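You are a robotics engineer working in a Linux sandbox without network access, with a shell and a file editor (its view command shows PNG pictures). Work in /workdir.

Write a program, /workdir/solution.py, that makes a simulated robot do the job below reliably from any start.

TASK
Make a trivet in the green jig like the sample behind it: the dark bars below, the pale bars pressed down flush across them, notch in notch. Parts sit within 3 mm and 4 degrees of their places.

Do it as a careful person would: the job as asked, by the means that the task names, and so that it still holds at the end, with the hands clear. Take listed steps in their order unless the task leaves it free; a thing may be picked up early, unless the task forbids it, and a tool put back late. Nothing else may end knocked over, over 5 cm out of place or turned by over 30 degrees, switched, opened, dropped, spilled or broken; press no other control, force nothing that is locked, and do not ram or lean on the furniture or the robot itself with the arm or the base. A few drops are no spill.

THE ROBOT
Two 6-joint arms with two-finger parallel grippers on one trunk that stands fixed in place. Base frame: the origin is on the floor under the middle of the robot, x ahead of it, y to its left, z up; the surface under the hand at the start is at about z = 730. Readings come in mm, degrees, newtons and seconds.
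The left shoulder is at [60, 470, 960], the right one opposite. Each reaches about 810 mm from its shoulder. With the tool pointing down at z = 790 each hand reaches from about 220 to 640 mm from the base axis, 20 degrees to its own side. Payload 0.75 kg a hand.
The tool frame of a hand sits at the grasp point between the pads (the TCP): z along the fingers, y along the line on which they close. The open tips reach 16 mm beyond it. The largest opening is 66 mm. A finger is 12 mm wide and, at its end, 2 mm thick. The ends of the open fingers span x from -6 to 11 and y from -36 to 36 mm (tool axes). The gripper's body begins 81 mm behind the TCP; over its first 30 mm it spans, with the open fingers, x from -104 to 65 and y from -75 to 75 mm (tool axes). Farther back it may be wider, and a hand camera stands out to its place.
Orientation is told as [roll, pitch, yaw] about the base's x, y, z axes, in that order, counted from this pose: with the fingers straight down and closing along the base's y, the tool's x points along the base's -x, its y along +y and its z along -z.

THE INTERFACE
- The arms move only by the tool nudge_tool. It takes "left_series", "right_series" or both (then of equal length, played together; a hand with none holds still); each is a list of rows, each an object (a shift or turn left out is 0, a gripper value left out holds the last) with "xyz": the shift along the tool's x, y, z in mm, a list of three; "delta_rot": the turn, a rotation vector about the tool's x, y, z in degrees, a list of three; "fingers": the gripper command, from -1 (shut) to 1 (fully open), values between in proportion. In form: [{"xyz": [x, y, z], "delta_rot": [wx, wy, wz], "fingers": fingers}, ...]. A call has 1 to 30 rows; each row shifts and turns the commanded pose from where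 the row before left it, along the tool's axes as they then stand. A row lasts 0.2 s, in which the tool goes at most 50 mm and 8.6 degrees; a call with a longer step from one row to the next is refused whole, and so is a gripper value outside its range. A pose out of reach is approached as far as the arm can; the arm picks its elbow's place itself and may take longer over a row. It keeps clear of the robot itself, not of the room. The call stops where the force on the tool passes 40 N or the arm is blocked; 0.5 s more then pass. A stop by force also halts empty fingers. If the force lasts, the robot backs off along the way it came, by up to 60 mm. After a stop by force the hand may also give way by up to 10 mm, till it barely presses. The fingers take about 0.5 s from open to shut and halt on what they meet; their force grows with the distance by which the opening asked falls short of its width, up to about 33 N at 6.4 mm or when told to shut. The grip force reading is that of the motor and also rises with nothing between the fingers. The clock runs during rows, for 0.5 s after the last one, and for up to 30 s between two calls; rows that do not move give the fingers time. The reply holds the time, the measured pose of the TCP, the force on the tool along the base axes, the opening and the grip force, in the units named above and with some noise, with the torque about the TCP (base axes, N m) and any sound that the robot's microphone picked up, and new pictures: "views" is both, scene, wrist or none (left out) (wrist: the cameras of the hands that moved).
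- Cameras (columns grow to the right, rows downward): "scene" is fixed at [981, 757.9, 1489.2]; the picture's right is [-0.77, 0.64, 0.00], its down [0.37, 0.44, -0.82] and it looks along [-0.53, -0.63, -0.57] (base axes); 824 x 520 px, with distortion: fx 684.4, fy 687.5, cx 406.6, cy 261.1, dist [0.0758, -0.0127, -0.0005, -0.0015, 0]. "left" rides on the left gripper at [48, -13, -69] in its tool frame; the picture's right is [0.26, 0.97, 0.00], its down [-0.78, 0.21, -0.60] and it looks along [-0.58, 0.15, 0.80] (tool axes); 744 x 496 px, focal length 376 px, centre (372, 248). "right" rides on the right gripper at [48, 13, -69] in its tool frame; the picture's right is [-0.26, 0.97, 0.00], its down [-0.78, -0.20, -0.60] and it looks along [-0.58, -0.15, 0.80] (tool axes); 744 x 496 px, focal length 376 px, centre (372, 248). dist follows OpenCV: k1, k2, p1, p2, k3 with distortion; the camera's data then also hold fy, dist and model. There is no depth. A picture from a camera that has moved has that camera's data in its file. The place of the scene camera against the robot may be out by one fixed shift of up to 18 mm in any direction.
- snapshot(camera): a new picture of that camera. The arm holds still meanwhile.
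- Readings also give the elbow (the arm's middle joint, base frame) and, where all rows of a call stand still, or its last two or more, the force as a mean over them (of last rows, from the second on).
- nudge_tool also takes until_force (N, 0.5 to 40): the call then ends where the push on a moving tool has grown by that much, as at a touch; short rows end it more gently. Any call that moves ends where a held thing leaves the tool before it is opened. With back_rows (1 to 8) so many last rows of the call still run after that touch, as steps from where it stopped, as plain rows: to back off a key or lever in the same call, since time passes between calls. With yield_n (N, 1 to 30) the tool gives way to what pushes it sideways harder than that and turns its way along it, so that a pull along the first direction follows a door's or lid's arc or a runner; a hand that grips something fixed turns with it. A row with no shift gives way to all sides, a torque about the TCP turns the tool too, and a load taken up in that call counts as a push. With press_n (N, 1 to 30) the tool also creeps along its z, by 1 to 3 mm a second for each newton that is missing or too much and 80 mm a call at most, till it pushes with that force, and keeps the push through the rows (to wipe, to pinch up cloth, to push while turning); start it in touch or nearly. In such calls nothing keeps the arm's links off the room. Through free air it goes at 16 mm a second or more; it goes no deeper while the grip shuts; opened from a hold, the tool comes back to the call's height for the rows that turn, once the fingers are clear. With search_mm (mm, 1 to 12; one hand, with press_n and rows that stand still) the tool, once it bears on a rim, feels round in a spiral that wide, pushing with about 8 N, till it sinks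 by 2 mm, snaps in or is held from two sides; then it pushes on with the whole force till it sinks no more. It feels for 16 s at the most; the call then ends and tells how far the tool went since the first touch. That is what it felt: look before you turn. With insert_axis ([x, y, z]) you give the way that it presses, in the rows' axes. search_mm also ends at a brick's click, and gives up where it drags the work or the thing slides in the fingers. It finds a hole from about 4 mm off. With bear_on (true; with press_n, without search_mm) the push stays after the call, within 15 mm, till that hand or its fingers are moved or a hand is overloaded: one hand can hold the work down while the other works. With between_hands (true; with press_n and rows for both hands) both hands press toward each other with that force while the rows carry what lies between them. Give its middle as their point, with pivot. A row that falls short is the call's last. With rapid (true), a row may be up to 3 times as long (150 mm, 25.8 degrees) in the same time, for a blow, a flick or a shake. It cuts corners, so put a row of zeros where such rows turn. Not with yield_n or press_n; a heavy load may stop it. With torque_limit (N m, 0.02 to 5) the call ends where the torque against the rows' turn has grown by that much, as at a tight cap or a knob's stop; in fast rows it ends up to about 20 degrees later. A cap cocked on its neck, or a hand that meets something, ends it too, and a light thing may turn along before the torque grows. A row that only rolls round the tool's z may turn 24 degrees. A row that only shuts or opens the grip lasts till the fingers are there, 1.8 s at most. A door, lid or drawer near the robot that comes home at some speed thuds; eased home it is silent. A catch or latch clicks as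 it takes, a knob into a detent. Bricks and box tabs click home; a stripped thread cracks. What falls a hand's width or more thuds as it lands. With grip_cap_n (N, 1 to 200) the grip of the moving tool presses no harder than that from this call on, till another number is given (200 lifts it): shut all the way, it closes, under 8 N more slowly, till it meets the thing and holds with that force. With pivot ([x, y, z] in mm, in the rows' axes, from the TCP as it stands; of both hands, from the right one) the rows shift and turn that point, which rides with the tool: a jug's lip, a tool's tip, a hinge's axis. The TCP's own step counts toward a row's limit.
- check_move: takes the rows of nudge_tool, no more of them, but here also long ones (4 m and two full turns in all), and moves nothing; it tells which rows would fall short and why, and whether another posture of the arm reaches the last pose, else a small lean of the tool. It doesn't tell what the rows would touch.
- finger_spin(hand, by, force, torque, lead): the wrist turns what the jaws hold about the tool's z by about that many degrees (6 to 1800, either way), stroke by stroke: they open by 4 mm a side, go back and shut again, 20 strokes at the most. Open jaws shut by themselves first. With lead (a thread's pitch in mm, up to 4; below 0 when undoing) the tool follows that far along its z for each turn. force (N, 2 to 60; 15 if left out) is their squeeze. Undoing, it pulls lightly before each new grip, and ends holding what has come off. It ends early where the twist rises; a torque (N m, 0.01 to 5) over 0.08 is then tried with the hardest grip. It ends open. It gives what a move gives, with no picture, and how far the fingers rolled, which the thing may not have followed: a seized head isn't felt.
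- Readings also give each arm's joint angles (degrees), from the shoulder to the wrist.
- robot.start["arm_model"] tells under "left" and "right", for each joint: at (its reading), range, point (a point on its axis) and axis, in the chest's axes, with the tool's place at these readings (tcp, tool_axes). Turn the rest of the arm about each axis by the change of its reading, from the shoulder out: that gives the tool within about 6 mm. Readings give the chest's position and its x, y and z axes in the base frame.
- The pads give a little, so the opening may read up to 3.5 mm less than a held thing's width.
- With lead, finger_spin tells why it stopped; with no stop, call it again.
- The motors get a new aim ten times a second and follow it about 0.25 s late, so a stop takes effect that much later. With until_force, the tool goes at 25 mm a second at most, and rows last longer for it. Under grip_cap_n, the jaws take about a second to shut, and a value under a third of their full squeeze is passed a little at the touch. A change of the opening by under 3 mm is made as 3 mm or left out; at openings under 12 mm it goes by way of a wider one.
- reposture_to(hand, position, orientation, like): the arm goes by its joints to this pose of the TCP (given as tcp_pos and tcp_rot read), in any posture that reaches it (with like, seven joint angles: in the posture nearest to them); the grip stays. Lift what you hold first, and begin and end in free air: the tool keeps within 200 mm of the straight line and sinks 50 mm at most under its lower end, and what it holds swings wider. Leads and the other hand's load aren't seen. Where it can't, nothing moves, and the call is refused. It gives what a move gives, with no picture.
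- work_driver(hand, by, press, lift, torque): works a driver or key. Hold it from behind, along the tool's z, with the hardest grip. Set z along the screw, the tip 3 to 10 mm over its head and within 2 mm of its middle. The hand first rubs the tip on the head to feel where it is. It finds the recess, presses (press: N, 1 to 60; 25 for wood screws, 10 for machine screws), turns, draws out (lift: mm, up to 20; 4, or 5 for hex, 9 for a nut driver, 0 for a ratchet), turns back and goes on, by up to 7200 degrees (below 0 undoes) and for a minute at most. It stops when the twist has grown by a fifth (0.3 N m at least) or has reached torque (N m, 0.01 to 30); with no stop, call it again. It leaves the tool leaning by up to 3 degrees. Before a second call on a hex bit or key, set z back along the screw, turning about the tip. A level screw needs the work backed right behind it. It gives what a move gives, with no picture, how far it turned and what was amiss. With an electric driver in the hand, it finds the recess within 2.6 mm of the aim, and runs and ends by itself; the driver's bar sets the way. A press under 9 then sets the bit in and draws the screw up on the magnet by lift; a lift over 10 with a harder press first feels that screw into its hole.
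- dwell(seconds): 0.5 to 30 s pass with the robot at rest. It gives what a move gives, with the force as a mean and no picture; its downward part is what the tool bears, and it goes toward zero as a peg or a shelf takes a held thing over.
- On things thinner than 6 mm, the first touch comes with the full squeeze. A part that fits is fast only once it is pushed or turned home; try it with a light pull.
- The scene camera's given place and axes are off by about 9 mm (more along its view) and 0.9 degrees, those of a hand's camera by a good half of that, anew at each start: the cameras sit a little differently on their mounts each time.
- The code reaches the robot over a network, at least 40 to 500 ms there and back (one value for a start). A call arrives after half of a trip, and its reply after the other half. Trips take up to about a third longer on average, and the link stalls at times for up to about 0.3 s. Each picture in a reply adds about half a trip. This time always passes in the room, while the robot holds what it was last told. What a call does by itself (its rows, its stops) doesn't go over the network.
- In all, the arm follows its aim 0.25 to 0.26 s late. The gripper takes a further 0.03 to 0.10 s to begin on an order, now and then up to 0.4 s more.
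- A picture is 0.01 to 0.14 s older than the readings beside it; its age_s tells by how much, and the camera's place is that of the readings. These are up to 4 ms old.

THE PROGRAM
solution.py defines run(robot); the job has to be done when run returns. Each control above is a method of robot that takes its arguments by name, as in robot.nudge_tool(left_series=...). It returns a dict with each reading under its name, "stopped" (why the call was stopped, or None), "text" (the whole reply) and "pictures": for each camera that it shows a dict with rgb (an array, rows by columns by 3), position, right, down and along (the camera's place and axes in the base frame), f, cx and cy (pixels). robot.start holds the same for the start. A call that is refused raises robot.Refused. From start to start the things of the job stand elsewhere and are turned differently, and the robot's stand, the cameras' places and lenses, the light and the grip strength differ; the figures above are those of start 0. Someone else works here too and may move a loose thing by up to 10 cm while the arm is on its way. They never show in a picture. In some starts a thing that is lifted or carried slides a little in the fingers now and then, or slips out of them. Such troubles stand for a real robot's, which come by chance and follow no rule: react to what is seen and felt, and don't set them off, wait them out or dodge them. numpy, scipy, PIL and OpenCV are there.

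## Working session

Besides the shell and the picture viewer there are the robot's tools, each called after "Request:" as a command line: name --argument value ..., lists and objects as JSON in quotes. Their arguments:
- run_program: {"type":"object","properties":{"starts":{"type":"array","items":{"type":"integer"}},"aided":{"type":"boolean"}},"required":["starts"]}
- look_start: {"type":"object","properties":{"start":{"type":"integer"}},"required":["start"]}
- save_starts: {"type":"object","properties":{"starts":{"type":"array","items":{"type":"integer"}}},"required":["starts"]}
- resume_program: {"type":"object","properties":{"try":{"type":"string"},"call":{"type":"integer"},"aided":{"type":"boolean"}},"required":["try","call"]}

Start 0 reads:
clock: 0.0
left_tcp_pos: [384.7, 164.3, 985.7]
left_tcp_rot: [0.5, 0.4, -0.1]
left_contact_force: [0.0, -0.7, 0.5]
left_moment: [0.01, 0.03, -0.01]
left_grip_width: 66.1
left_finger_force: 0.0
left_joint angles: [43.3, 18.3, 0.0, 79.5, 0.0, 82.9, 43.2]
left_elbow: [170.0, 367.1, 1225.9]
right_tcp_pos: [324.7, -140.6, 992.6]
right_tcp_rot: [-0.5, 0.3, 0.0]
right_contact_force: [0.4, 0.6, 0.1]
right_moment: [-0.02, -0.01, 0.0]
right_grip_width: 66.1
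right_finger_force: 0.0
right_joint angles: [51.3, 13.6, 0.0, 85.1, -0.1, 81.9, 51.2]
right_elbow: [140.0, -370.1, 1238.0]
chest position: [0.0, 0.1, 960.0]
chest axes: [[1.0, -0.0004, 0.0], [0.0004, 1.0, 0.0], [0.0, 0.0, 1.0]]
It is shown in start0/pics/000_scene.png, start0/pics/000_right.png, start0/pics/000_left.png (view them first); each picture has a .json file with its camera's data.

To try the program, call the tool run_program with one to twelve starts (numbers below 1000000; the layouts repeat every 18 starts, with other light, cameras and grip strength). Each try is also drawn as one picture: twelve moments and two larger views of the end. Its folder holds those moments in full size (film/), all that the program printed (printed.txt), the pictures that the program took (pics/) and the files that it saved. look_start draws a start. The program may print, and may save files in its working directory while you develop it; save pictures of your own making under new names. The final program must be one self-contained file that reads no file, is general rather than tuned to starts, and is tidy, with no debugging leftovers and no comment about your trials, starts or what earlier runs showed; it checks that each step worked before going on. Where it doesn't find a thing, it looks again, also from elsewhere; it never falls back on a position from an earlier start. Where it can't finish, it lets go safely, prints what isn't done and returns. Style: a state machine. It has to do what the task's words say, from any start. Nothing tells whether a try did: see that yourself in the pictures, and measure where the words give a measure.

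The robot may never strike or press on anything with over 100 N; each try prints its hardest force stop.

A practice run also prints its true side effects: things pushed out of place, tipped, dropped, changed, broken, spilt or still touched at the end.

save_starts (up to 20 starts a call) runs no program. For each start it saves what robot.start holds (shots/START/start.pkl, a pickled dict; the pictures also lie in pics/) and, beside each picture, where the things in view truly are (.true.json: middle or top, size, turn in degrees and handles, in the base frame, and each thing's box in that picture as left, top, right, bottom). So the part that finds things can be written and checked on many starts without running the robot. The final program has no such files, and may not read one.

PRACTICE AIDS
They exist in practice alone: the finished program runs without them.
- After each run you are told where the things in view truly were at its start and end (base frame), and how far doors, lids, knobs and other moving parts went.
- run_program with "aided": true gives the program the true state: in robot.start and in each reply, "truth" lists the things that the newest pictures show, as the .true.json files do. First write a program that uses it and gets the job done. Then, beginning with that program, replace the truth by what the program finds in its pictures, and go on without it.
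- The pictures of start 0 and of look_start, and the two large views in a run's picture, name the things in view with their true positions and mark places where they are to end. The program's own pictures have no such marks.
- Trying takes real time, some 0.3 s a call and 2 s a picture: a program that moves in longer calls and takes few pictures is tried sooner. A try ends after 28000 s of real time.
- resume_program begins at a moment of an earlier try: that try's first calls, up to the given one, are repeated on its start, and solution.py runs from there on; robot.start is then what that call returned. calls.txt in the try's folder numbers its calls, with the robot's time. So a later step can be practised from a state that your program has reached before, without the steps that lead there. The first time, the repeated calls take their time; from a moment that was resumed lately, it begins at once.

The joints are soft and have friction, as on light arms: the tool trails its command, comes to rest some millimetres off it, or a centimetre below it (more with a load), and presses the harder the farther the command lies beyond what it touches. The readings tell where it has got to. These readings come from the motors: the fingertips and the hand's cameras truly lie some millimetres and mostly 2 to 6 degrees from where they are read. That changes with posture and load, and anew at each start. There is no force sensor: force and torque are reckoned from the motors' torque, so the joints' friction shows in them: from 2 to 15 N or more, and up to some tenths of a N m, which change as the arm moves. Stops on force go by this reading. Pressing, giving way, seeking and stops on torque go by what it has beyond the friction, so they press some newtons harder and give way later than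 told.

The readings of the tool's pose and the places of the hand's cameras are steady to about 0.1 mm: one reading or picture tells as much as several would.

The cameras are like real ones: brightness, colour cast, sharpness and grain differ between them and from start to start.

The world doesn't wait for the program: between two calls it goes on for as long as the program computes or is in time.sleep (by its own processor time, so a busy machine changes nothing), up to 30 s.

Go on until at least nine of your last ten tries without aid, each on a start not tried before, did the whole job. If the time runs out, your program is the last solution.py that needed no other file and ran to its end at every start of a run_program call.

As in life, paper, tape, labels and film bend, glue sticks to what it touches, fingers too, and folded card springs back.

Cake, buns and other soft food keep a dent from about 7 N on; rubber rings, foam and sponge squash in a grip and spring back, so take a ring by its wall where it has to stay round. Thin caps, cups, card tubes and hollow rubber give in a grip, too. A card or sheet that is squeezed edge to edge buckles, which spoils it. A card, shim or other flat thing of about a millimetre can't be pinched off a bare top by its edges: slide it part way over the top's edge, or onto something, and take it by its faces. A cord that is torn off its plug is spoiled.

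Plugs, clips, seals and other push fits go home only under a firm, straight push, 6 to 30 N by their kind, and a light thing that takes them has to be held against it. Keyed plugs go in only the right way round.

```bash
cd /workdir; ls -laR . | head -50; for f in start0/pics/*.json; do echo $f; cat $f; echo; done; nproc; python3 -c "import cv2, scipy, numpy; print(cv2.__version__, scipy.__version__, numpy.__version__)"
```

```text
.:
total 16
drwxr-xr-x  4 agent agent 4096 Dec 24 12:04 .
drwxr-xr-x 22 root  root  4096 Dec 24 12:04 ..
drwxr-xr-x  2 agent agent 4096 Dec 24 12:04 pics
drwxr-xr-x  3 agent agent 4096 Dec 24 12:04 start0

./pics:
total 8
drwxr-xr-x 2 agent agent 4096 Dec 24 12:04 .
drwxr-xr-x 4 agent agent 4096 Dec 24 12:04 ..

./start0:
total 12
drwxr-xr-x 3 agent agent 4096 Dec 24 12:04 .
drwxr-xr-x 4 agent agent 4096 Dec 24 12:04 ..
drwxr-xr-x 2 agent agent 4096 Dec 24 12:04 pics

./start0/pics:
total 1552
drwxr-xr-x 2 agent agent   4096 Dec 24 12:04 .
drwxr-xr-x 3 agent agent   4096 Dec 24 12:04 ..
-rw-r--r-- 1 agent agent    192 Jan  1  1970 000_left.json
-rw-r--r-- 1 agent agent 490367 Jan  1  1970 000_left.png
-rw-r--r-- 1 agent agent    193 Jan  1  1970 000_right.json
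-rw-r--r-- 1 agent agent 434671 Jan  1  1970 000_right.png
-rw-r--r-- 1 agent agent    272 Jan  1  1970 000_scene.json
-rw-r--r-- 1 agent agent 636414 Jan  1  1970 000_scene.png
start0/pics/000_left.json
{"position": [338.5, 150.7, 1055.3], "right": [-0.2547, 0.967, 0.0119], "down": [0.781, 0.1984, 0.5922], "along": [0.5702, 0.16, -0.8057], "f": 375.9, "cx": 372.0, "cy": 248.0, "age_s": 0.083}
start0/pics/000_right.json
{"position": [277.2, -127.5, 1061.8], "right": [0.2552, 0.9668, -0.0093], "down": [0.7793, -0.2, 0.594], "along": [0.5724, -0.1589, -0.8044], "f": 375.9, "cx": 372.0, "cy": 248.0, "age_s": 0.1}
start0/pics/000_scene.json
{"position": [981.0, 757.9, 1489.2], "right": [-0.767, 0.6417, 0.0], "down": [0.3682, 0.44, -0.819], "along": [-0.5256, -0.6282, -0.5737], "f": 684.4, "cx": 406.6, "cy": 261.1, "fy": 687.5, "dist": [0.0758, -0.0127, -0.0005, -0.0015, 0], "model": "radial", "age_s": 0.102}
2
4.12.0 1.16.1 2.3.5
```

View /workdir/start0/pics/000_scene.png

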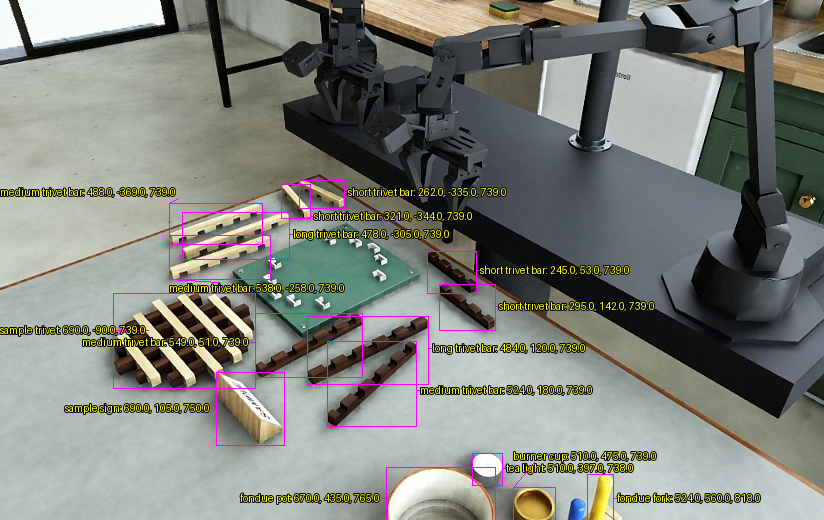

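View /workdir/start0/pics/000_right.png

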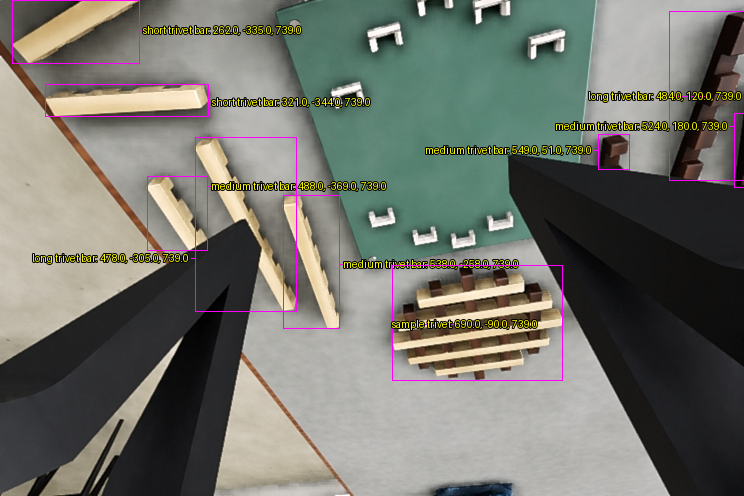

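View /workdir/start0/pics/000_left.png

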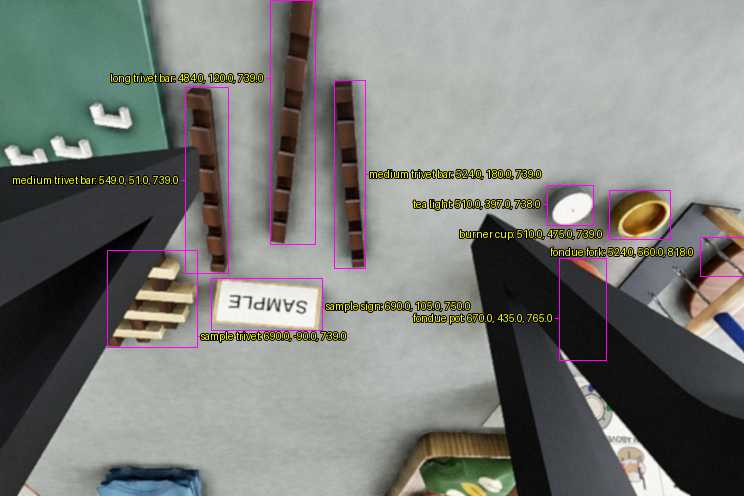

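Request:
save_starts --starts '[0,1,2,3,4,5,6,7,8,9,10,11,12,13,14,15,16,17]'

```text
shots/0: start.pkl, pics/000_scene.true.json, pics/000_right.true.json, pics/000_left.true.json
shots/1: start.pkl, pics/000_scene.true.json, pics/000_right.true.json, pics/000_left.true.json
shots/2: start.pkl, pics/000_scene.true.json, pics/000_right.true.json, pics/000_left.true.json
shots/3: start.pkl, pics/000_scene.true.json, pics/000_right.true.json, pics/000_left.true.json
shots/4: start.pkl, pics/000_scene.true.json, pics/000_right.true.json, pics/000_left.true.json
shots/5: start.pkl, pics/000_scene.true.json, pics/000_right.true.json, pics/000_left.true.json
shots/6: start.pkl, pics/000_scene.true.json, pics/000_right.true.json, pics/000_left.true.json
shots/7: start.pkl, pics/000_scene.true.json, pics/000_right.true.json, pics/000_left.true.json
shots/8: start.pkl, pics/000_scene.true.json, pics/000_right.true.json, pics/000_left.true.json
shots/9: start.pkl, pics/000_scene.true.json, pics/000_right.true.json, pics/000_left.true.json
shots/10: start.pkl, pics/000_scene.true.json, pics/000_right.true.json, pics/000_left.true.json
shots/11: start.pkl, pics/000_scene.true.json, pics/000_right.true.json, pics/000_left.true.json
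shots/12: start.pkl, pics/000_scene.true.json, pics/000_right.true.json, pics/000_left.true.json
shots/13: start.pkl, pics/000_scene.true.json, pics/000_right.true.json, pics/000_left.true.json
shots/14: start.pkl, pics/000_scene.true.json, pics/000_right.true.json, pics/000_left.true.json
shots/15: start.pkl, pics/000_scene.true.json, pics/000_right.true.json, pics/000_left.true.json
shots/16: start.pkl, pics/000_scene.true.json, pics/000_right.true.json, pics/000_left.true.json
shots/17: start.pkl, pics/000_scene.true.json, pics/000_right.true.json, pics/000_left.true.json
```

```bash
cd /workdir; ls shots/0 shots/0/pics; cat shots/0/pics/000_scene.true.json; echo; python3 -c "
import pickle
d=pickle.load(open('shots/0/start.pkl','rb'))
for k,v in d.items():
    if k=='pictures':
        for c,p in v.items(): print(c,{a:(b if a!='rgb' else b.shape) for a,b in p.items()})
    else: print(k,':',v)
"
```

```text
shots/0:
pics
start.pkl

shots/0/pics:
000_left.json
000_left.png
000_left.true.json
000_right.json
000_right.png
000_right.true.json
000_scene.json
000_scene.png
000_scene.true.json
{"time_s": 0.0, "things": [{"name": "long trivet bar", "centre": [484.0, 120.0, 739.0], "size": [218.0, 14.0, 18.0], "yaw": -4.0, "tilt": 0, "foot_top_z": [730.0, 748.0], "box": [307, 316, 428, 384]}, {"name": "medium trivet bar", "centre": [549.0, 51.0, 739.0], "size": [190.0, 14.0, 18.0], "yaw": 0.0, "tilt": 0, "foot_top_z": [730.0, 748.0], "box": [255, 313, 362, 377]}, {"name": "medium trivet bar", "centre": [524.0, 180.0, 739.0], "size": [190.0, 14.0, 18.0], "yaw": 12.0, "tilt": 0, "foot_top_z": [730.0, 748.0], "box": [327, 341, 416, 426]}, {"name": "short trivet bar", "centre": [245.0, 53.0, 739.0], "size": [124.0, 14.0, 18.0], "yaw": -95.0, "tilt": 0, "foot_top_z": [730.0, 748.0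], "box": [427, 251, 476, 293]}, {"name": "short trivet bar", "centre": [295.0, 142.0, 739.0], "size": [124.0, 14.0, 18.0], "yaw": -93.0, "tilt": 0, "foot_top_z": [730.0, 748.0], "box": [439, 284, 495, 330]}, {"name": "long trivet bar", "centre": [478.0, -305.0, 739.0], "size": [218.0, 14.0, 18.0], "yaw": -2.0, "tilt": 0, "foot_top_z": [730.0, 748.0], "box": [182, 212, 289, 259]}, {"name": "medium trivet bar", "centre": [538.0, -258.0, 739.0], "size": [190.0, 14.0, 18.0], "yaw": 175.0, "tilt": 0, "foot_top_z": [730.0, 748.0], "box": [169, 235, 270, 279]}, {"name": "medium trivet bar", "centre": [488.0, -369.0, 739.0], "size": [190.0, 14.0, 18.0], "yaw": -2.0, "tilt": 0, "foot_top_z": [730.0, 748.0], "box": [169, 203, 262, 244]}, {"name": "short trivet bar", "centre": [262.0, -335.0, 739.0], "size": [124.0, 14.0, 18.0], "yaw": -81.0, "tilt": 0, "foot_top_z": [730.0, 748.0], "box": [299, 180, 344, 208]}, {"name": "short trivet bar", "centre": [321.0, -344.0, 739.0], "size": [124.0, 14.0, 18.0], "yaw": -101.0, "tilt": 0, "foot_top_z": [730.0, 748.0], "box": [281, 184, 310, 218]}, {"name": "tea light", "centre": [510.0, 397.0, 738.0], "size": [38.0, 38.0, 16.0], "yaw": -90.0, "tilt": 0, "foot_top_z": [730.0, 746.0], "box": [472, 453, 502, 485]}, {"name": "sample sign", "centre": [690.0, 105.0, 750.0], "size": [120.0, 40.0, 40.0], "yaw": -90.0, "tilt": 0, "foot_top_z": [730.0, 770.0], "box": [216, 372, 284, 445]}, {"name": "burner cup", "centre": [510.0, 475.0, 739.0], "size": [48.0, 48.0, 19.0], "yaw": -90.0, "tilt": 0, "foot_top_z": [730.0, 749.0], "box": [513, 487, 555, 525]}, {"name": "fondue pot", "centre": [670.0, 435.0, 765.0], "size": [199.0, 117.0, 70.0], "yaw": 0.0, "tilt": 0, "foot_top_z": [730.0, 800.0], "box": [386, 467, 495, 524]}, {"name": "fondue fork", "centre":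 [524.0, 560.0, 818.0], "size": [14.0, 14.0, 147.0], "yaw": -90.0, "tilt": 0, "foot_top_z": [745.0, 892.0], "box": [587, 474, 613, 525]}, {"name": "sample trivet", "centre": [690.0, -90.0, 739.0], "size": [218.0, 218.0, 18.0], "yaw": -90.0, "tilt": 0, "foot_top_z": [730.0, 748.0], "box": [113, 293, 255, 388]}]}
stopped : None
text : clock: 0.0
left_tcp_pos: [384.7, 164.3, 985.7]
left_tcp_rot: [0.5, 0.4, -0.1]
left_contact_force: [0.0, -0.7, 0.5]
left_moment: [0.01, 0.03, -0.01]
left_grip_width: 66.1
left_finger_force: 0.0
left_joint angles: [43.3, 18.3, 0.0, 79.5, 0.0, 82.9, 43.2]
left_elbow: [170.0, 367.1, 1225.9]
right_tcp_pos: [324.7, -140.6, 992.6]
right_tcp_rot: [-0.5, 0.3, 0.0]
right_contact_force: [0.4, 0.6, 0.1]
right_moment: [-0.02, -0.01, 0.0]
right_grip_width: 66.1
right_finger_force: 0.0
right_joint angles: [51.3, 13.6, 0.0, 85.1, -0.1, 81.9, 51.2]
right_elbow: [140.0, -370.1, 1238.0]
chest position: [0.0, 0.1, 960.0]
chest axes: [[1.0, -0.0004, 0.0], [0.0004, 1.0, 0.0], [0.0, 0.0, 1.0]]
clock : 0.0
left_tcp_pos : [384.7, 164.3, 985.7]
left_tcp_rot : [0.5, 0.4, -0.1]
left_contact_force : [0.0, -0.7, 0.5]
left_moment : [0.01, 0.03, -0.01]
left_grip_width : 66.1
left_finger_force : 0.0
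left_joint angles : [43.3, 18.3, 0.0, 79.5, 0.0, 82.9, 43.2]
left_elbow : [170.0, 367.1, 1225.9]
right_tcp_pos : [324.7, -140.6, 992.6]
right_tcp_rot : [-0.5, 0.3, 0.0]
right_contact_force : [0.4, 0.6, 0.1]
right_moment : [-0.02, -0.01, 0.0]
right_grip_width : 66.1
right_finger_force : 0.0
right_joint angles : [51.3, 13.6, 0.0, 85.1, -0.1, 81.9, 51.2]
right_elbow : [140.0, -370.1, 1238.0]
chest position : [0.0, 0.1, 960.0]
chest axes : [[1.0, -0.0004, 0.0], [0.0004, 1.0, 0.0], [0.0, 0.0, 1.0]]
scene {'position': array([ 981. ,  757.9, 1489.2]), 'right': array([-0.767 ,  0.6417,  0.    ]), 'down': array([ 0.3682,  0.44  , -0.819 ]), 'along': array([-0.5256, -0.6282, -0.5737]), 'f': 684.4, 'cx': 406.6, 'cy': 261.1, 'fy': 687.5, 'dist': array([ 0.0758, -0.0127, -0.0005, -0.0015,  0.    ]), 'model': 'radial', 'age_s': 0.102, 'rgb': (520, 824, 3)}
right {'position': array([ 277.2, -127.5, 1061.8]), 'right': array([ 0.2552,  0.9668, -0.0093]), 'down': array([ 0.7793, -0.2   ,  0.594 ]), 'along': array([ 0.5724, -0.1589, -0.8044]), 'f': 375.9, 'cx': 372.0, 'cy': 248.0, 'age_s': 0.1, 'rgb': (496, 744, 3)}
left {'position': array([ 338.5,  150.7, 1055.3]), 'right': array([-0.2547,  0.967 ,  0.0119]), 'down': array([0.781 , 0.1984, 0.5922]), 'along': array([ 0.5702,  0.16  , -0.8057]), 'f': 375.9, 'cx': 372.0, 'cy': 248.0, 'age_s': 0.083, 'rgb': (496, 744, 3)}
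arm_model : {'left': {'at': [43.28, 18.31, 0.0, 79.48, -0.03, 82.9, 43.16], 'range': [[-175.0, 175.0], [-104.0, 70.0], [0.0, 0.0], [2.0, 178.0], [-175.0, 175.0], [-105.0, 126.0], [-175.0, 175.0]], 'point': [[60.0, 470.0, -48.0], [60.0, 470.0, 0.0], [60.0, 470.0, 0.0], [169.8, 366.6, 266.1], [314.0, 230.8, 239.0], [386.2, 162.9, 225.4], [385.3, 163.8, 120.7]], 'axis': [[0.0, 0.0, -1.0], [0.6856, 0.728, 0.0], [0.0, 0.0, 0.0], [0.6856, 0.728, 0.0], [-0.7213, 0.6792, 0.1356], [0.6856, 0.728, 0.0005], [0.0085, -0.0086, 0.9999]], 'slides': [False, False, False, False, False, False, False], 'tcp': [384.5, 164.6, 25.7], 'tool_axes': [[-1.0, 0.0014, 0.0077], [0.0015, 1.0, 0.0086], [-0.0077, 0.0086, -0.9999]]}, 'right': {'at': [51.27, 13.56, 0.0, 85.14, -0.08, 81.92, 51.2], 'range': [[-175.0, 175.0], [-104.0, 70.0], [0.0, 0.0], [2.0, 178.0], [-175.0, 175.0], [-105.0, 126.0], [-175.0, 175.0]], 'point': [[60.0, -470.0, -48.1], [60.0, -470.0, 0.0], [60.0, -470.0, 0.0], [140.2, -370.0, 277.7], [263.9, -215.7, 247.4], [325.7, -138.6, 232.3], [325.1, -139.6, 127.6]], 'axis': [[0.0, 0.0, 1.0], [-0.7801, 0.6256, 0.0], [0.0, 0.0, 0.0], [-0.7801, 0.6256, 0.0], [0.6184, 0.7712, -0.1512], [-0.7803, 0.6254, -0.0014], [-0.0056, -0.0092, -0.9999]], 'slides': [False, False, False, False, False, False, False], 'tcp': [324.7, -140.5, 32.6], 'tool_axes': [[-1.0, -0.0007, 0.0049], [-0.0007, 1.0, -0.0092], [-0.0049, -0.0092, -0.9999]]}}
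```

```bash
cd /workdir; python3 -c "
import pickle,json,cv2,numpy as np
ims=[]
for s in range(18):
    d=pickle.load(open(f'shots/{s}/start.pkl','rb'))
    print('---',s,d['left_tcp_pos'],d['right_tcp_pos'],d['chest position'],d['chest axes'][0],d['pictures']['scene']['position'], d['arm_model']['left']['point'][1])
    seen={}
    for c in ['scene','left','right']:
        t=json.load(open(f'shots/{s}/pics/000_{c}.true.json'))
        for th in t['things']:
            seen[(th['name'],tuple(th['centre']))]=th
    for k,th in seen.items():
        if 'triv' in th['name'] or 'jig' in th['name'] or 'sign' in th['name']: print('  ',th['name'],th['centre'],th['size'],th['yaw'],th['tilt'])
    print('   others',[(th['name'],th['centre']) for th in seen.values() if not('triv' in th['name'] or 'sign' in th['name'])])
    ims.append(d['pictures']['scene']['rgb'][:,:,::-1])
for k in range(3):
    g=np.vstack([np.hstack(ims[6*k+2*i:6*k+2*i+2]) for i in range(3)])
    cv2.imwrite(f'pics/scenes{k}.png',g)
"
```

```text
--- 0 [384.7, 164.3, 985.7] [324.7, -140.6, 992.6] [0.0, 0.1, 960.0] [1.0, -0.0004, 0.0] [ 981.   757.9 1489.2] [60.0, 470.0, 0.0]
   long trivet bar [484.0, 120.0, 739.0] [218.0, 14.0, 18.0] -4.0 0
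   medium trivet bar [549.0, 51.0, 739.0] [190.0, 14.0, 18.0] 0.0 0
   medium trivet bar [524.0, 180.0, 739.0] [190.0, 14.0, 18.0] 12.0 0
   short trivet bar [245.0, 53.0, 739.0] [124.0, 14.0, 18.0] -95.0 0
   short trivet bar [295.0, 142.0, 739.0] [124.0, 14.0, 18.0] -93.0 0
   long trivet bar [478.0, -305.0, 739.0] [218.0, 14.0, 18.0] -2.0 0
   medium trivet bar [538.0, -258.0, 739.0] [190.0, 14.0, 18.0] 175.0 0
   medium trivet bar [488.0, -369.0, 739.0] [190.0, 14.0, 18.0] -2.0 0
   short trivet bar [262.0, -335.0, 739.0] [124.0, 14.0, 18.0] -81.0 0
   short trivet bar [321.0, -344.0, 739.0] [124.0, 14.0, 18.0] -101.0 0
   sample sign [690.0, 105.0, 750.0] [120.0, 40.0, 40.0] -90.0 0
   sample trivet [690.0, -90.0, 739.0] [218.0, 218.0, 18.0] -90.0 0
   others [('tea light', [510.0, 397.0, 738.0]), ('burner cup', [510.0, 475.0, 739.0]), ('fondue pot', [670.0, 435.0, 765.0]), ('fondue fork', [524.0, 560.0, 818.0])]
--- 1 [332.2, 122.6, 1007.2] [426.5, -231.0, 979.4] [0.0, 0.0, 960.1] [1.0, -0.0004, 0.0] [ 583.8  637.5 1345.1] [60.0, 470.0, 0.0]
   long trivet bar [554.0, 111.0, 739.0] [218.0, 14.0, 18.0] -1.0 0
   medium trivet bar [524.0, 55.0, 739.0] [190.0, 14.0, 18.0] 4.0 0
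   medium trivet bar [547.0, 181.0, 739.0] [190.0, 14.0, 18.0] -10.0 0
   short trivet bar [297.0, 38.0, 739.0] [124.0, 14.0, 18.0] -100.0 0
   short trivet bar [370.0, 160.0, 739.0] [124.0, 14.0, 18.0] -90.0 0
   long trivet bar [537.0, -286.0, 739.0] [218.0, 14.0, 18.0] -1.0 0
   medium trivet bar [540.0, -236.0, 739.0] [190.0, 14.0, 18.0] 4.0 0
   medium trivet bar [594.0, -362.0, 739.0] [190.0, 14.0, 18.0] 1.0 0
   short trivet bar [309.0, -245.0, 739.0] [124.0, 14.0, 18.0] -78.0 0
   short trivet bar [385.0, -303.0, 739.0] [124.0, 14.0, 18.0] 95.0 0
   sample trivet [740.0, -90.0, 739.0] [218.0, 218.0, 18.0] -90.0 0
   others []
--- 2 [370.0, 279.5, 1023.1] [287.4, -36.6, 1053.7] [-0.0, 0.1, 960.2] [1.0, 0.0, 0.0] [ 938.4  454.2 1490.8] [60.0, 470.0, 0.0]
   long trivet bar [607.0, 272.0, 739.0] [218.0, 14.0, 18.0] 1.0 0
   medium trivet bar [558.0, 227.0, 739.0] [190.0, 14.0, 18.0] 1.0 0
   medium trivet bar [536.0, 354.0, 739.0] [190.0, 14.0, 18.0] -32.0 0
   short trivet bar [377.0, 257.0, 739.0] [124.0, 14.0, 18.0] -93.0 0
   short trivet bar [422.0, 279.0, 739.0] [124.0, 14.0, 18.0] -93.0 0
   long trivet bar [561.0, -153.0, 739.0] [218.0, 14.0, 18.0] -4.0 0
   medium trivet bar [557.0, -101.0, 739.0] [190.0, 14.0, 18.0] -8.0 0
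   medium trivet bar [605.0, -212.0, 739.0] [190.0, 14.0, 18.0] -3.0 0
   short trivet bar [336.0, -126.0, 739.0] [124.0, 14.0, 18.0] -95.0 0
   short trivet bar [397.0, -156.0, 739.0] [124.0, 14.0, 18.0] -69.0 0
   others []
--- 3 [369.2, 195.5, 980.3] [325.6, -139.7, 1033.4] [0.0, -0.1, 960.1] [1.0, -0.0004, 0.0] [ 995.9   21.2 1550.3] [60.0, 470.0, 0.0]
   long trivet bar [534.0, 150.0, 739.0] [218.0, 14.0, 18.0] 1.0 0
   medium trivet bar [495.0, 107.0, 739.0] [190.0, 14.0, 18.0] 2.0 0
   medium trivet bar [610.0, 231.0, 739.0] [190.0, 14.0, 18.0] -27.0 0
   short trivet bar [293.0, 98.0, 739.0] [124.0, 14.0, 18.0] -74.0 0
   short trivet bar [361.0, 218.0, 739.0] [124.0, 14.0, 18.0] -87.0 0
   long trivet bar [501.0, -240.0, 739.0] [218.0, 14.0, 18.0] -1.0 0
   medium trivet bar [561.0, -189.0, 739.0] [190.0, 14.0, 18.0] 3.0 0
   medium trivet bar [526.0, -283.0, 739.0] [190.0, 14.0, 18.0] -2.0 0
   short trivet bar [315.0, -228.0, 739.0] [124.0, 14.0, 18.0] -91.0 0
   short trivet bar [369.0, -254.0, 739.0] [124.0, 14.0, 18.0] -89.0 0
   sample sign [740.0, 155.0, 750.0] [120.0, 40.0, 40.0] -90.0 0
   others [('tea light', [560.0, 447.0, 738.0])]
--- 4 [340.1, 98.9, 1019.4] [367.6, -199.2, 994.5] [0.0, 0.0, 960.1] [1.0, -0.0004, 0.0] [ 660.9  462.9 1453.4] [60.0, 470.0, 0.0]
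   long trivet bar [482.0, 72.0, 739.0] [218.0, 14.0, 18.0] -1.0 0
   medium trivet bar [550.0, 22.0, 739.0] [190.0, 14.0, 18.0] 0.0 0
   medium trivet bar [549.0, 135.0, 739.0] [190.0, 14.0, 18.0] -9.0 0
   short trivet bar [252.0, 28.0, 739.0] [124.0, 14.0, 18.0] -81.0 0
   short trivet bar [319.0, 83.0, 739.0] [124.0, 14.0, 18.0] -94.0 0
   long trivet bar [459.0, -341.0, 739.0] [218.0, 14.0, 18.0] -2.0 0
   medium trivet bar [541.0, -282.0, 739.0] [190.0, 14.0, 18.0] 4.0 0
   medium trivet bar [434.0, -401.0, 739.0] [190.0, 14.0, 18.0] 6.0 0
   short trivet bar [258.0, -295.0, 739.0] [124.0, 14.0, 18.0] -78.0 0
   short trivet bar [307.0, -397.0, 739.0] [124.0, 14.0, 18.0] -93.0 0
   sample trivet [690.0, -140.0, 739.0] [218.0, 218.0, 18.0] -90.0 0
   others []
--- 5 [285.0, 52.9, 1057.6] [390.8, -300.2, 1060.5] [-0.0, 0.0, 959.9] [1.0, -0.0004, 0.0] [ 880.1 -472.7 1515.9] [60.0, 470.0, 0.0]
   long trivet bar [494.0, 59.0, 739.0] [218.0, 14.0, 18.0] 4.0 0
   medium trivet bar [537.0, 1.0, 739.0] [190.0, 14.0, 18.0] -1.0 0
   medium trivet bar [480.0, 160.0, 739.0] [190.0, 14.0, 18.0] 28.0 0
   short trivet bar [300.0, -16.0, 739.0] [124.0, 14.0, 18.0] -87.0 0
   short trivet bar [354.0, 69.0, 739.0] [124.0, 14.0, 18.0] -88.0 0
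   long trivet bar [588.0, -343.0, 739.0] [218.0, 14.0, 18.0] 2.0 0
   medium trivet bar [482.0, -293.0, 739.0] [190.0, 14.0, 18.0] 0.0 0
   medium trivet bar [576.0, -414.0, 739.0] [190.0, 14.0, 18.0] 3.0 0
   short trivet bar [307.0, -274.0, 739.0] [124.0, 14.0, 18.0] -95.0 0
   short trivet bar [407.0, -378.0, 739.0] [124.0, 14.0, 18.0] -75.0 0
   others []
--- 6 [321.3, 149.1, 1059.9] [336.3, -111.0, 990.1] [-0.1, -0.1, 960.0] [1.0, -0.0004, 0.0] [ 854.3  399.5 1472.4] [60.0, 470.0, 0.0]
   long trivet bar [558.0, 157.0, 739.0] [218.0, 14.0, 18.0] 4.0 0
   medium trivet bar [505.0, 112.0, 739.0] [190.0, 14.0, 18.0] -4.0 0
   medium trivet bar [577.0, 215.0, 739.0] [190.0, 14.0, 18.0] 13.0 0
   short trivet bar [324.0, 110.0, 739.0] [124.0, 14.0, 18.0] -94.0 0
   short trivet bar [420.0, 222.0, 739.0] [124.0, 14.0, 18.0] -91.0 0
   long trivet bar [497.0, -244.0, 739.0] [218.0, 14.0, 18.0] 2.0 0
   medium trivet bar [558.0, -205.0, 739.0] [190.0, 14.0, 18.0] 2.0 0
   medium trivet bar [539.0, -323.0, 739.0] [190.0, 14.0, 18.0] 16.0 0
   short trivet bar [275.0, -188.0, 739.0] [124.0, 14.0, 18.0] -88.0 0
   short trivet bar [309.0, -179.0, 739.0] [124.0, 14.0, 18.0] -92.0 0
   others []
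--- 7 [261.8, 125.7, 1073.5] [315.5, -160.8, 1034.0] [-0.0, 0.0, 960.0] [1.0, -0.0004, 0.0] [ 807.4  291.4 1520.2] [60.0, 470.0, 0.0]
   long trivet bar [517.0, 165.0, 739.0] [218.0, 14.0, 18.0] 1.0 0
   medium trivet bar [538.0, 125.0, 739.0] [190.0, 14.0, 18.0] -1.0 0
   medium trivet bar [489.0, 226.0, 739.0] [190.0, 14.0, 18.0] -13.0 0
   short trivet bar [299.0, 211.0, 739.0] [124.0, 14.0, 18.0] -74.0 0
   short trivet bar [368.0, 169.0, 739.0] [124.0, 14.0, 18.0] -94.0 0
   long trivet bar [522.0, -243.0, 739.0] [218.0, 14.0, 18.0] -3.0 0
   medium trivet bar [511.0, -189.0, 739.0] [190.0, 14.0, 18.0] -4.0 0
   medium trivet bar [506.0, -320.0, 739.0] [190.0, 14.0, 18.0] -10.0 0
   short trivet bar [301.0, -260.0, 739.0] [124.0, 14.0, 18.0] -86.0 0
   short trivet bar [360.0, -232.0, 739.0] [124.0, 14.0, 18.0] -72.0 0
   others []
--- 8 [426.4, 251.0, 997.3] [282.3, -68.8, 1064.8] [-0.0, 0.1, 960.1] [1.0, 0.0, 0.0] [ 880.8 -240.7 1492. ] [60.0, 470.0, 0.0]
   long trivet bar [462.0, 212.0, 739.0] [218.0, 14.0, 18.0] -7.0 0
   medium trivet bar [527.0, 154.0, 739.0] [190.0, 14.0, 18.0] -1.0 0
   medium trivet bar [461.0, 277.0, 739.0] [190.0, 14.0, 18.0] 5.0 0
   short trivet bar [239.0, 176.0, 739.0] [124.0, 14.0, 18.0] -86.0 0
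   short trivet bar [305.0, 235.0, 739.0] [124.0, 14.0, 18.0] -87.0 0
   long trivet bar [495.0, -188.0, 739.0] [218.0, 14.0, 18.0] -4.0 0
   medium trivet bar [546.0, -137.0, 739.0] [190.0, 14.0, 18.0] -1.0 0
   medium trivet bar [449.0, -263.0, 739.0] [190.0, 14.0, 18.0] -6.0 0
   short trivet bar [272.0, -249.0, 739.0] [124.0, 14.0, 18.0] -97.0 0
   short trivet bar [249.0, -99.0, 739.0] [124.0, 14.0, 18.0] -98.0 0
   sample sign [690.0, 205.0, 750.0] [120.0, 40.0, 40.0] -90.0 0
   sample trivet [690.0, 10.0, 739.0] [218.0, 218.0, 18.0] -90.0 0
   others [('tea light', [510.0, 497.0, 738.0]), ('burner cup', [510.0, 575.0, 739.0]), ('fondue pot', [669.0, 535.0, 765.0]), ('fondue fork', [524.0, 660.0, 818.0])]
--- 9 [401.8, 114.6, 964.9] [326.0, -137.1, 1009.8] [0.0, 0.2, 959.9] [1.0, -0.0004, 0.0] [ 734.4  574.6 1325.6] [60.0, 470.0, 0.0]
   long trivet bar [496.0, 116.0, 739.0] [218.0, 14.0, 18.0] 3.0 0
   medium trivet bar [486.0, 76.0, 739.0] [190.0, 14.0, 18.0] 0.0 0
   medium trivet bar [524.0, 201.0, 739.0] [190.0, 14.0, 18.0] 20.0 0
   short trivet bar [295.0, 124.0, 739.0] [124.0, 14.0, 18.0] 108.0 0
   short trivet bar [353.0, 110.0, 739.0] [124.0, 14.0, 18.0] -86.0 0
   long trivet bar [491.0, -293.0, 739.0] [218.0, 14.0, 18.0] 7.0 0
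   medium trivet bar [565.0, -232.0, 739.0] [190.0, 14.0, 18.0] 4.0 0
   medium trivet bar [503.0, -371.0, 739.0] [190.0, 14.0, 18.0] -4.0 0
   short trivet bar [301.0, -245.0, 739.0] [124.0, 14.0, 18.0] -90.0 0
   short trivet bar [351.0, -304.0, 739.0] [124.0, 14.0, 18.0] -96.0 0
   sample sign [740.0, 105.0, 750.0] [120.0, 40.0, 40.0] -90.0 0
   others []
--- 10 [339.9, 244.3, 1075.4] [285.2, -50.1, 1022.0] [-0.1, -0.0, 960.1] [1.0, -0.0004, 0.0] [ 854.   120.2 1536.6] [60.0, 470.0, 0.0]
   long trivet bar [505.0, 225.0, 739.0] [218.0, 14.0, 18.0] 0.0 0
   medium trivet bar [493.0, 182.0, 739.0] [190.0, 14.0, 18.0] -1.0 0
   medium trivet bar [469.0, 262.0, 739.0] [190.0, 14.0, 18.0] 1.0 0
   short trivet bar [226.0, 242.0, 739.0] [124.0, 14.0, 18.0] -93.0 0
   short trivet bar [293.0, 225.0, 739.0] [124.0, 14.0, 18.0] -69.0 0
   long trivet bar [496.0, -181.0, 739.0] [218.0, 14.0, 18.0] 0.0 0
   medium trivet bar [467.0, -134.0, 739.0] [190.0, 14.0, 18.0] 6.0 0
   medium trivet bar [471.0, -284.0, 739.0] [190.0, 14.0, 18.0] -6.0 0
   short trivet bar [242.0, -156.0, 739.0] [124.0, 14.0, 18.0] -82.0 0
   short trivet bar [319.0, -183.0, 739.0] [124.0, 14.0, 18.0] -118.0 0
   others []
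--- 11 [322.2, 146.4, 1027.8] [323.8, -144.2, 1049.1] [-0.0, -0.1, 959.8] [1.0, -0.0004, 0.0] [ 949.3 -259.9 1542.6] [60.0, 470.0, 0.0]
   long trivet bar [617.0, 163.0, 739.0] [218.0, 14.0, 18.0] -7.0 0
   medium trivet bar [579.0, 94.0, 739.0] [190.0, 14.0, 18.0] 0.0 0
   medium trivet bar [556.0, 255.0, 739.0] [190.0, 14.0, 18.0] 15.0 0
   short trivet bar [357.0, 189.0, 739.0] [124.0, 14.0, 18.0] 71.0 0
   short trivet bar [422.0, 168.0, 739.0] [124.0, 14.0, 18.0] -88.0 0
   long trivet bar [608.0, -255.0, 739.0] [218.0, 14.0, 18.0] -3.0 0
   medium trivet bar [576.0, -199.0, 739.0] [190.0, 14.0, 18.0] 0.0 0
   medium trivet bar [526.0, -340.0, 739.0] [190.0, 14.0, 18.0] 0.0 0
   short trivet bar [356.0, -245.0, 739.0] [124.0, 14.0, 18.0] -93.0 0
   short trivet bar [399.0, -296.0, 739.0] [124.0, 14.0, 18.0] -93.0 0
   others []
--- 12 [365.8, 203.4, 995.0] [279.4, -78.2, 1070.5] [0.1, 0.0, 960.1] [1.0, 0.0, 0.0] [ 989.9   24.7 1534.1] [60.0, 470.0, 0.0]
   long trivet bar [612.0, 155.0, 739.0] [218.0, 14.0, 18.0] 0.0 0
   medium trivet bar [588.0, 115.0, 739.0] [190.0, 14.0, 18.0] 5.0 0
   medium trivet bar [582.0, 190.0, 739.0] [190.0, 14.0, 18.0] -4.0 0
   short trivet bar [345.0, 197.0, 739.0] [124.0, 14.0, 18.0] -105.0 0
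   short trivet bar [448.0, 220.0, 739.0] [124.0, 14.0, 18.0] -99.0 0
   long trivet bar [624.0, -250.0, 739.0] [218.0, 14.0, 18.0] 6.0 0
   medium trivet bar [582.0, -187.0, 739.0] [190.0, 14.0, 18.0] 4.0 0
   medium trivet bar [601.0, -326.0, 739.0] [190.0, 14.0, 18.0] -8.0 0
   short trivet bar [351.0, -178.0, 739.0] [124.0, 14.0, 18.0] -99.0 0
   short trivet bar [436.0, -286.0, 739.0] [124.0, 14.0, 18.0] -71.0 0
   others [('tea light', [610.0, 447.0, 738.0])]
--- 13 [355.8, 220.0, 1030.7] [347.6, -65.0, 991.7] [0.1, 0.0, 959.8] [1.0, -0.0004, 0.0] [ 923.4  149.3 1483.9] [60.0, 470.0, 0.0]
   long trivet bar [527.0, 218.0, 739.0] [218.0, 14.0, 18.0] 3.0 0
   medium trivet bar [504.0, 177.0, 739.0] [190.0, 14.0, 18.0] -3.0 0
   medium trivet bar [433.0, 291.0, 739.0] [190.0, 14.0, 18.0] 10.0 0
   short trivet bar [256.0, 223.0, 739.0] [124.0, 14.0, 18.0] -95.0 0
   short trivet bar [304.0, 227.0, 739.0] [124.0, 14.0, 18.0] -85.0 0
   long trivet bar [494.0, -205.0, 739.0] [218.0, 14.0, 18.0] 2.0 0
   medium trivet bar [471.0, -125.0, 739.0] [190.0, 14.0, 18.0] 0.0 0
   medium trivet bar [505.0, -262.0, 739.0] [190.0, 14.0, 18.0] -10.0 0
   short trivet bar [260.0, -247.0, 739.0] [124.0, 14.0, 18.0] -72.0 0
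   short trivet bar [358.0, -248.0, 739.0] [124.0, 14.0, 18.0] -95.0 0
   sample trivet [690.0, 10.0, 739.0] [218.0, 218.0, 18.0] -90.0 0
   sample sign [690.0, 205.0, 750.0] [120.0, 40.0, 40.0] -90.0 0
   others [('tea light', [510.0, 497.0, 738.0])]
--- 14 [366.1, 201.2, 967.7] [338.0, -104.7, 997.3] [-0.0, 0.2, 960.1] [1.0, -0.0004, 0.0] [ 916.3 -289.2 1466.3] [60.0, 470.0, 0.0]
   long trivet bar [512.0, 173.0, 739.0] [218.0, 14.0, 18.0] 4.0 0
   medium trivet bar [540.0, 117.0, 739.0] [190.0, 14.0, 18.0] 0.0 0
   medium trivet bar [489.0, 211.0, 739.0] [190.0, 14.0, 18.0] 0.0 0
   short trivet bar [308.0, 198.0, 739.0] [124.0, 14.0, 18.0] -105.0 0
   short trivet bar [366.0, 188.0, 739.0] [124.0, 14.0, 18.0] -89.0 0
   long trivet bar [544.0, -241.0, 739.0] [218.0, 14.0, 18.0] 1.0 0
   medium trivet bar [528.0, -201.0, 739.0] [190.0, 14.0, 18.0] -3.0 0
   medium trivet bar [509.0, -330.0, 739.0] [190.0, 14.0, 18.0] 6.0 0
   short trivet bar [319.0, -208.0, 739.0] [124.0, 14.0, 18.0] -85.0 0
   short trivet bar [368.0, -266.0, 739.0] [124.0, 14.0, 18.0] -104.0 0
   sample sign [740.0, 155.0, 750.0] [120.0, 40.0, 40.0] -90.0 0
   others [('tea light', [560.0, 447.0, 738.0]), ('burner cup', [560.0, 525.0, 739.0])]
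--- 15 [429.8, 227.5, 969.6] [326.0, -138.4, 1037.8] [-0.1, 0.1, 960.1] [1.0, -0.0004, 0.0] [ 839.9  504.3 1424.9] [60.0, 470.0, 0.0]
   long trivet bar [506.0, 161.0, 739.0] [218.0, 14.0, 18.0] 2.0 0
   medium trivet bar [483.0, 104.0, 739.0] [190.0, 14.0, 18.0] 0.0 0
   medium trivet bar [554.0, 250.0, 739.0] [190.0, 14.0, 18.0] 23.0 0
   short trivet bar [320.0, 164.0, 739.0] [124.0, 14.0, 18.0] -81.0 0
   short trivet bar [360.0, 170.0, 739.0] [124.0, 14.0, 18.0] -90.0 0
   long trivet bar [535.0, -256.0, 739.0] [218.0, 14.0, 18.0] 0.0 0
   medium trivet bar [486.0, -201.0, 739.0] [190.0, 14.0, 18.0] 14.0 0
   medium trivet bar [547.0, -332.0, 739.0] [190.0, 14.0, 18.0] -7.0 0
   short trivet bar [310.0, -153.0, 739.0] [124.0, 14.0, 18.0] -75.0 0
   short trivet bar [358.0, -293.0, 739.0] [124.0, 14.0, 18.0] -96.0 0
   sample sign [740.0, 155.0, 750.0] [120.0, 40.0, 40.0] -90.0 0
   others [('tea light', [560.0, 447.0, 738.0]), ('burner cup', [560.0, 525.0, 739.0]), ('fondue pot', [720.0, 485.0, 765.0]), ('fondue fork', [618.0, 610.0, 818.0])]
--- 16 [316.0, 160.4, 1060.3] [335.0, -706.7, 1000.9] [-0.1, -0.1, 959.9] [1.0, -0.0004, 0.0] [1149.2 -419.2 1562.3] [60.0, 470.0, 0.0]
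   long trivet bar [545.0, 163.0, 739.0] [218.0, 14.0, 18.0] -3.0 0
   medium trivet bar [568.0, 113.0, 739.0] [190.0, 14.0, 18.0] 1.0 0
   medium trivet bar [589.0, 237.0, 739.0] [190.0, 14.0, 18.0] -24.0 0
   short trivet bar [340.0, 194.0, 739.0] [124.0, 14.0, 18.0] -99.0 0
   short trivet bar [390.0, 161.0, 739.0] [124.0, 14.0, 18.0] -96.0 0
   long trivet bar [563.0, -240.0, 739.0] [218.0, 14.0, 18.0] -2.0 0
   medium trivet bar [556.0, -181.0, 739.0] [190.0, 14.0, 18.0] -1.0 0
   medium trivet bar [555.0, -319.0, 739.0] [190.0, 14.0, 18.0] -13.0 0
   short trivet bar [375.0, -232.0, 739.0] [124.0, 14.0, 18.0] -95.0 0
   short trivet bar [425.0, -280.0, 739.0] [124.0, 14.0, 18.0] -96.0 0
   others []
--- 17 [315.1, 162.9, 1047.3] [442.0, -734.5, 942.7] [0.1, 0.2, 959.9] [1.0, -0.0004, 0.0] [1132.1 -134.6 1675.2] [60.0, 470.0, 0.0]
   long trivet bar [597.0, 210.0, 739.0] [218.0, 14.0, 18.0] 5.0 0
   medium trivet bar [578.0, 171.0, 739.0] [190.0, 14.0, 18.0] 0.0 0
   medium trivet bar [602.0, 298.0, 739.0] [190.0, 14.0, 18.0] 19.0 0
   short trivet bar [351.0, 178.0, 739.0] [124.0, 14.0, 18.0] -96.0 0
   short trivet bar [404.0, 229.0, 739.0] [124.0, 14.0, 18.0] -96.0 0
   long trivet bar [578.0, -195.0, 739.0] [218.0, 14.0, 18.0] 5.0 0
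   medium trivet bar [550.0, -134.0, 739.0] [190.0, 14.0, 18.0] 0.0 0
   medium trivet bar [563.0, -244.0, 739.0] [190.0, 14.0, 18.0] -7.0 0
   short trivet bar [323.0, -181.0, 739.0] [124.0, 14.0, 18.0] -90.0 0
   short trivet bar [385.0, -204.0, 739.0] [124.0, 14.0, 18.0] -115.0 0
   others []
```

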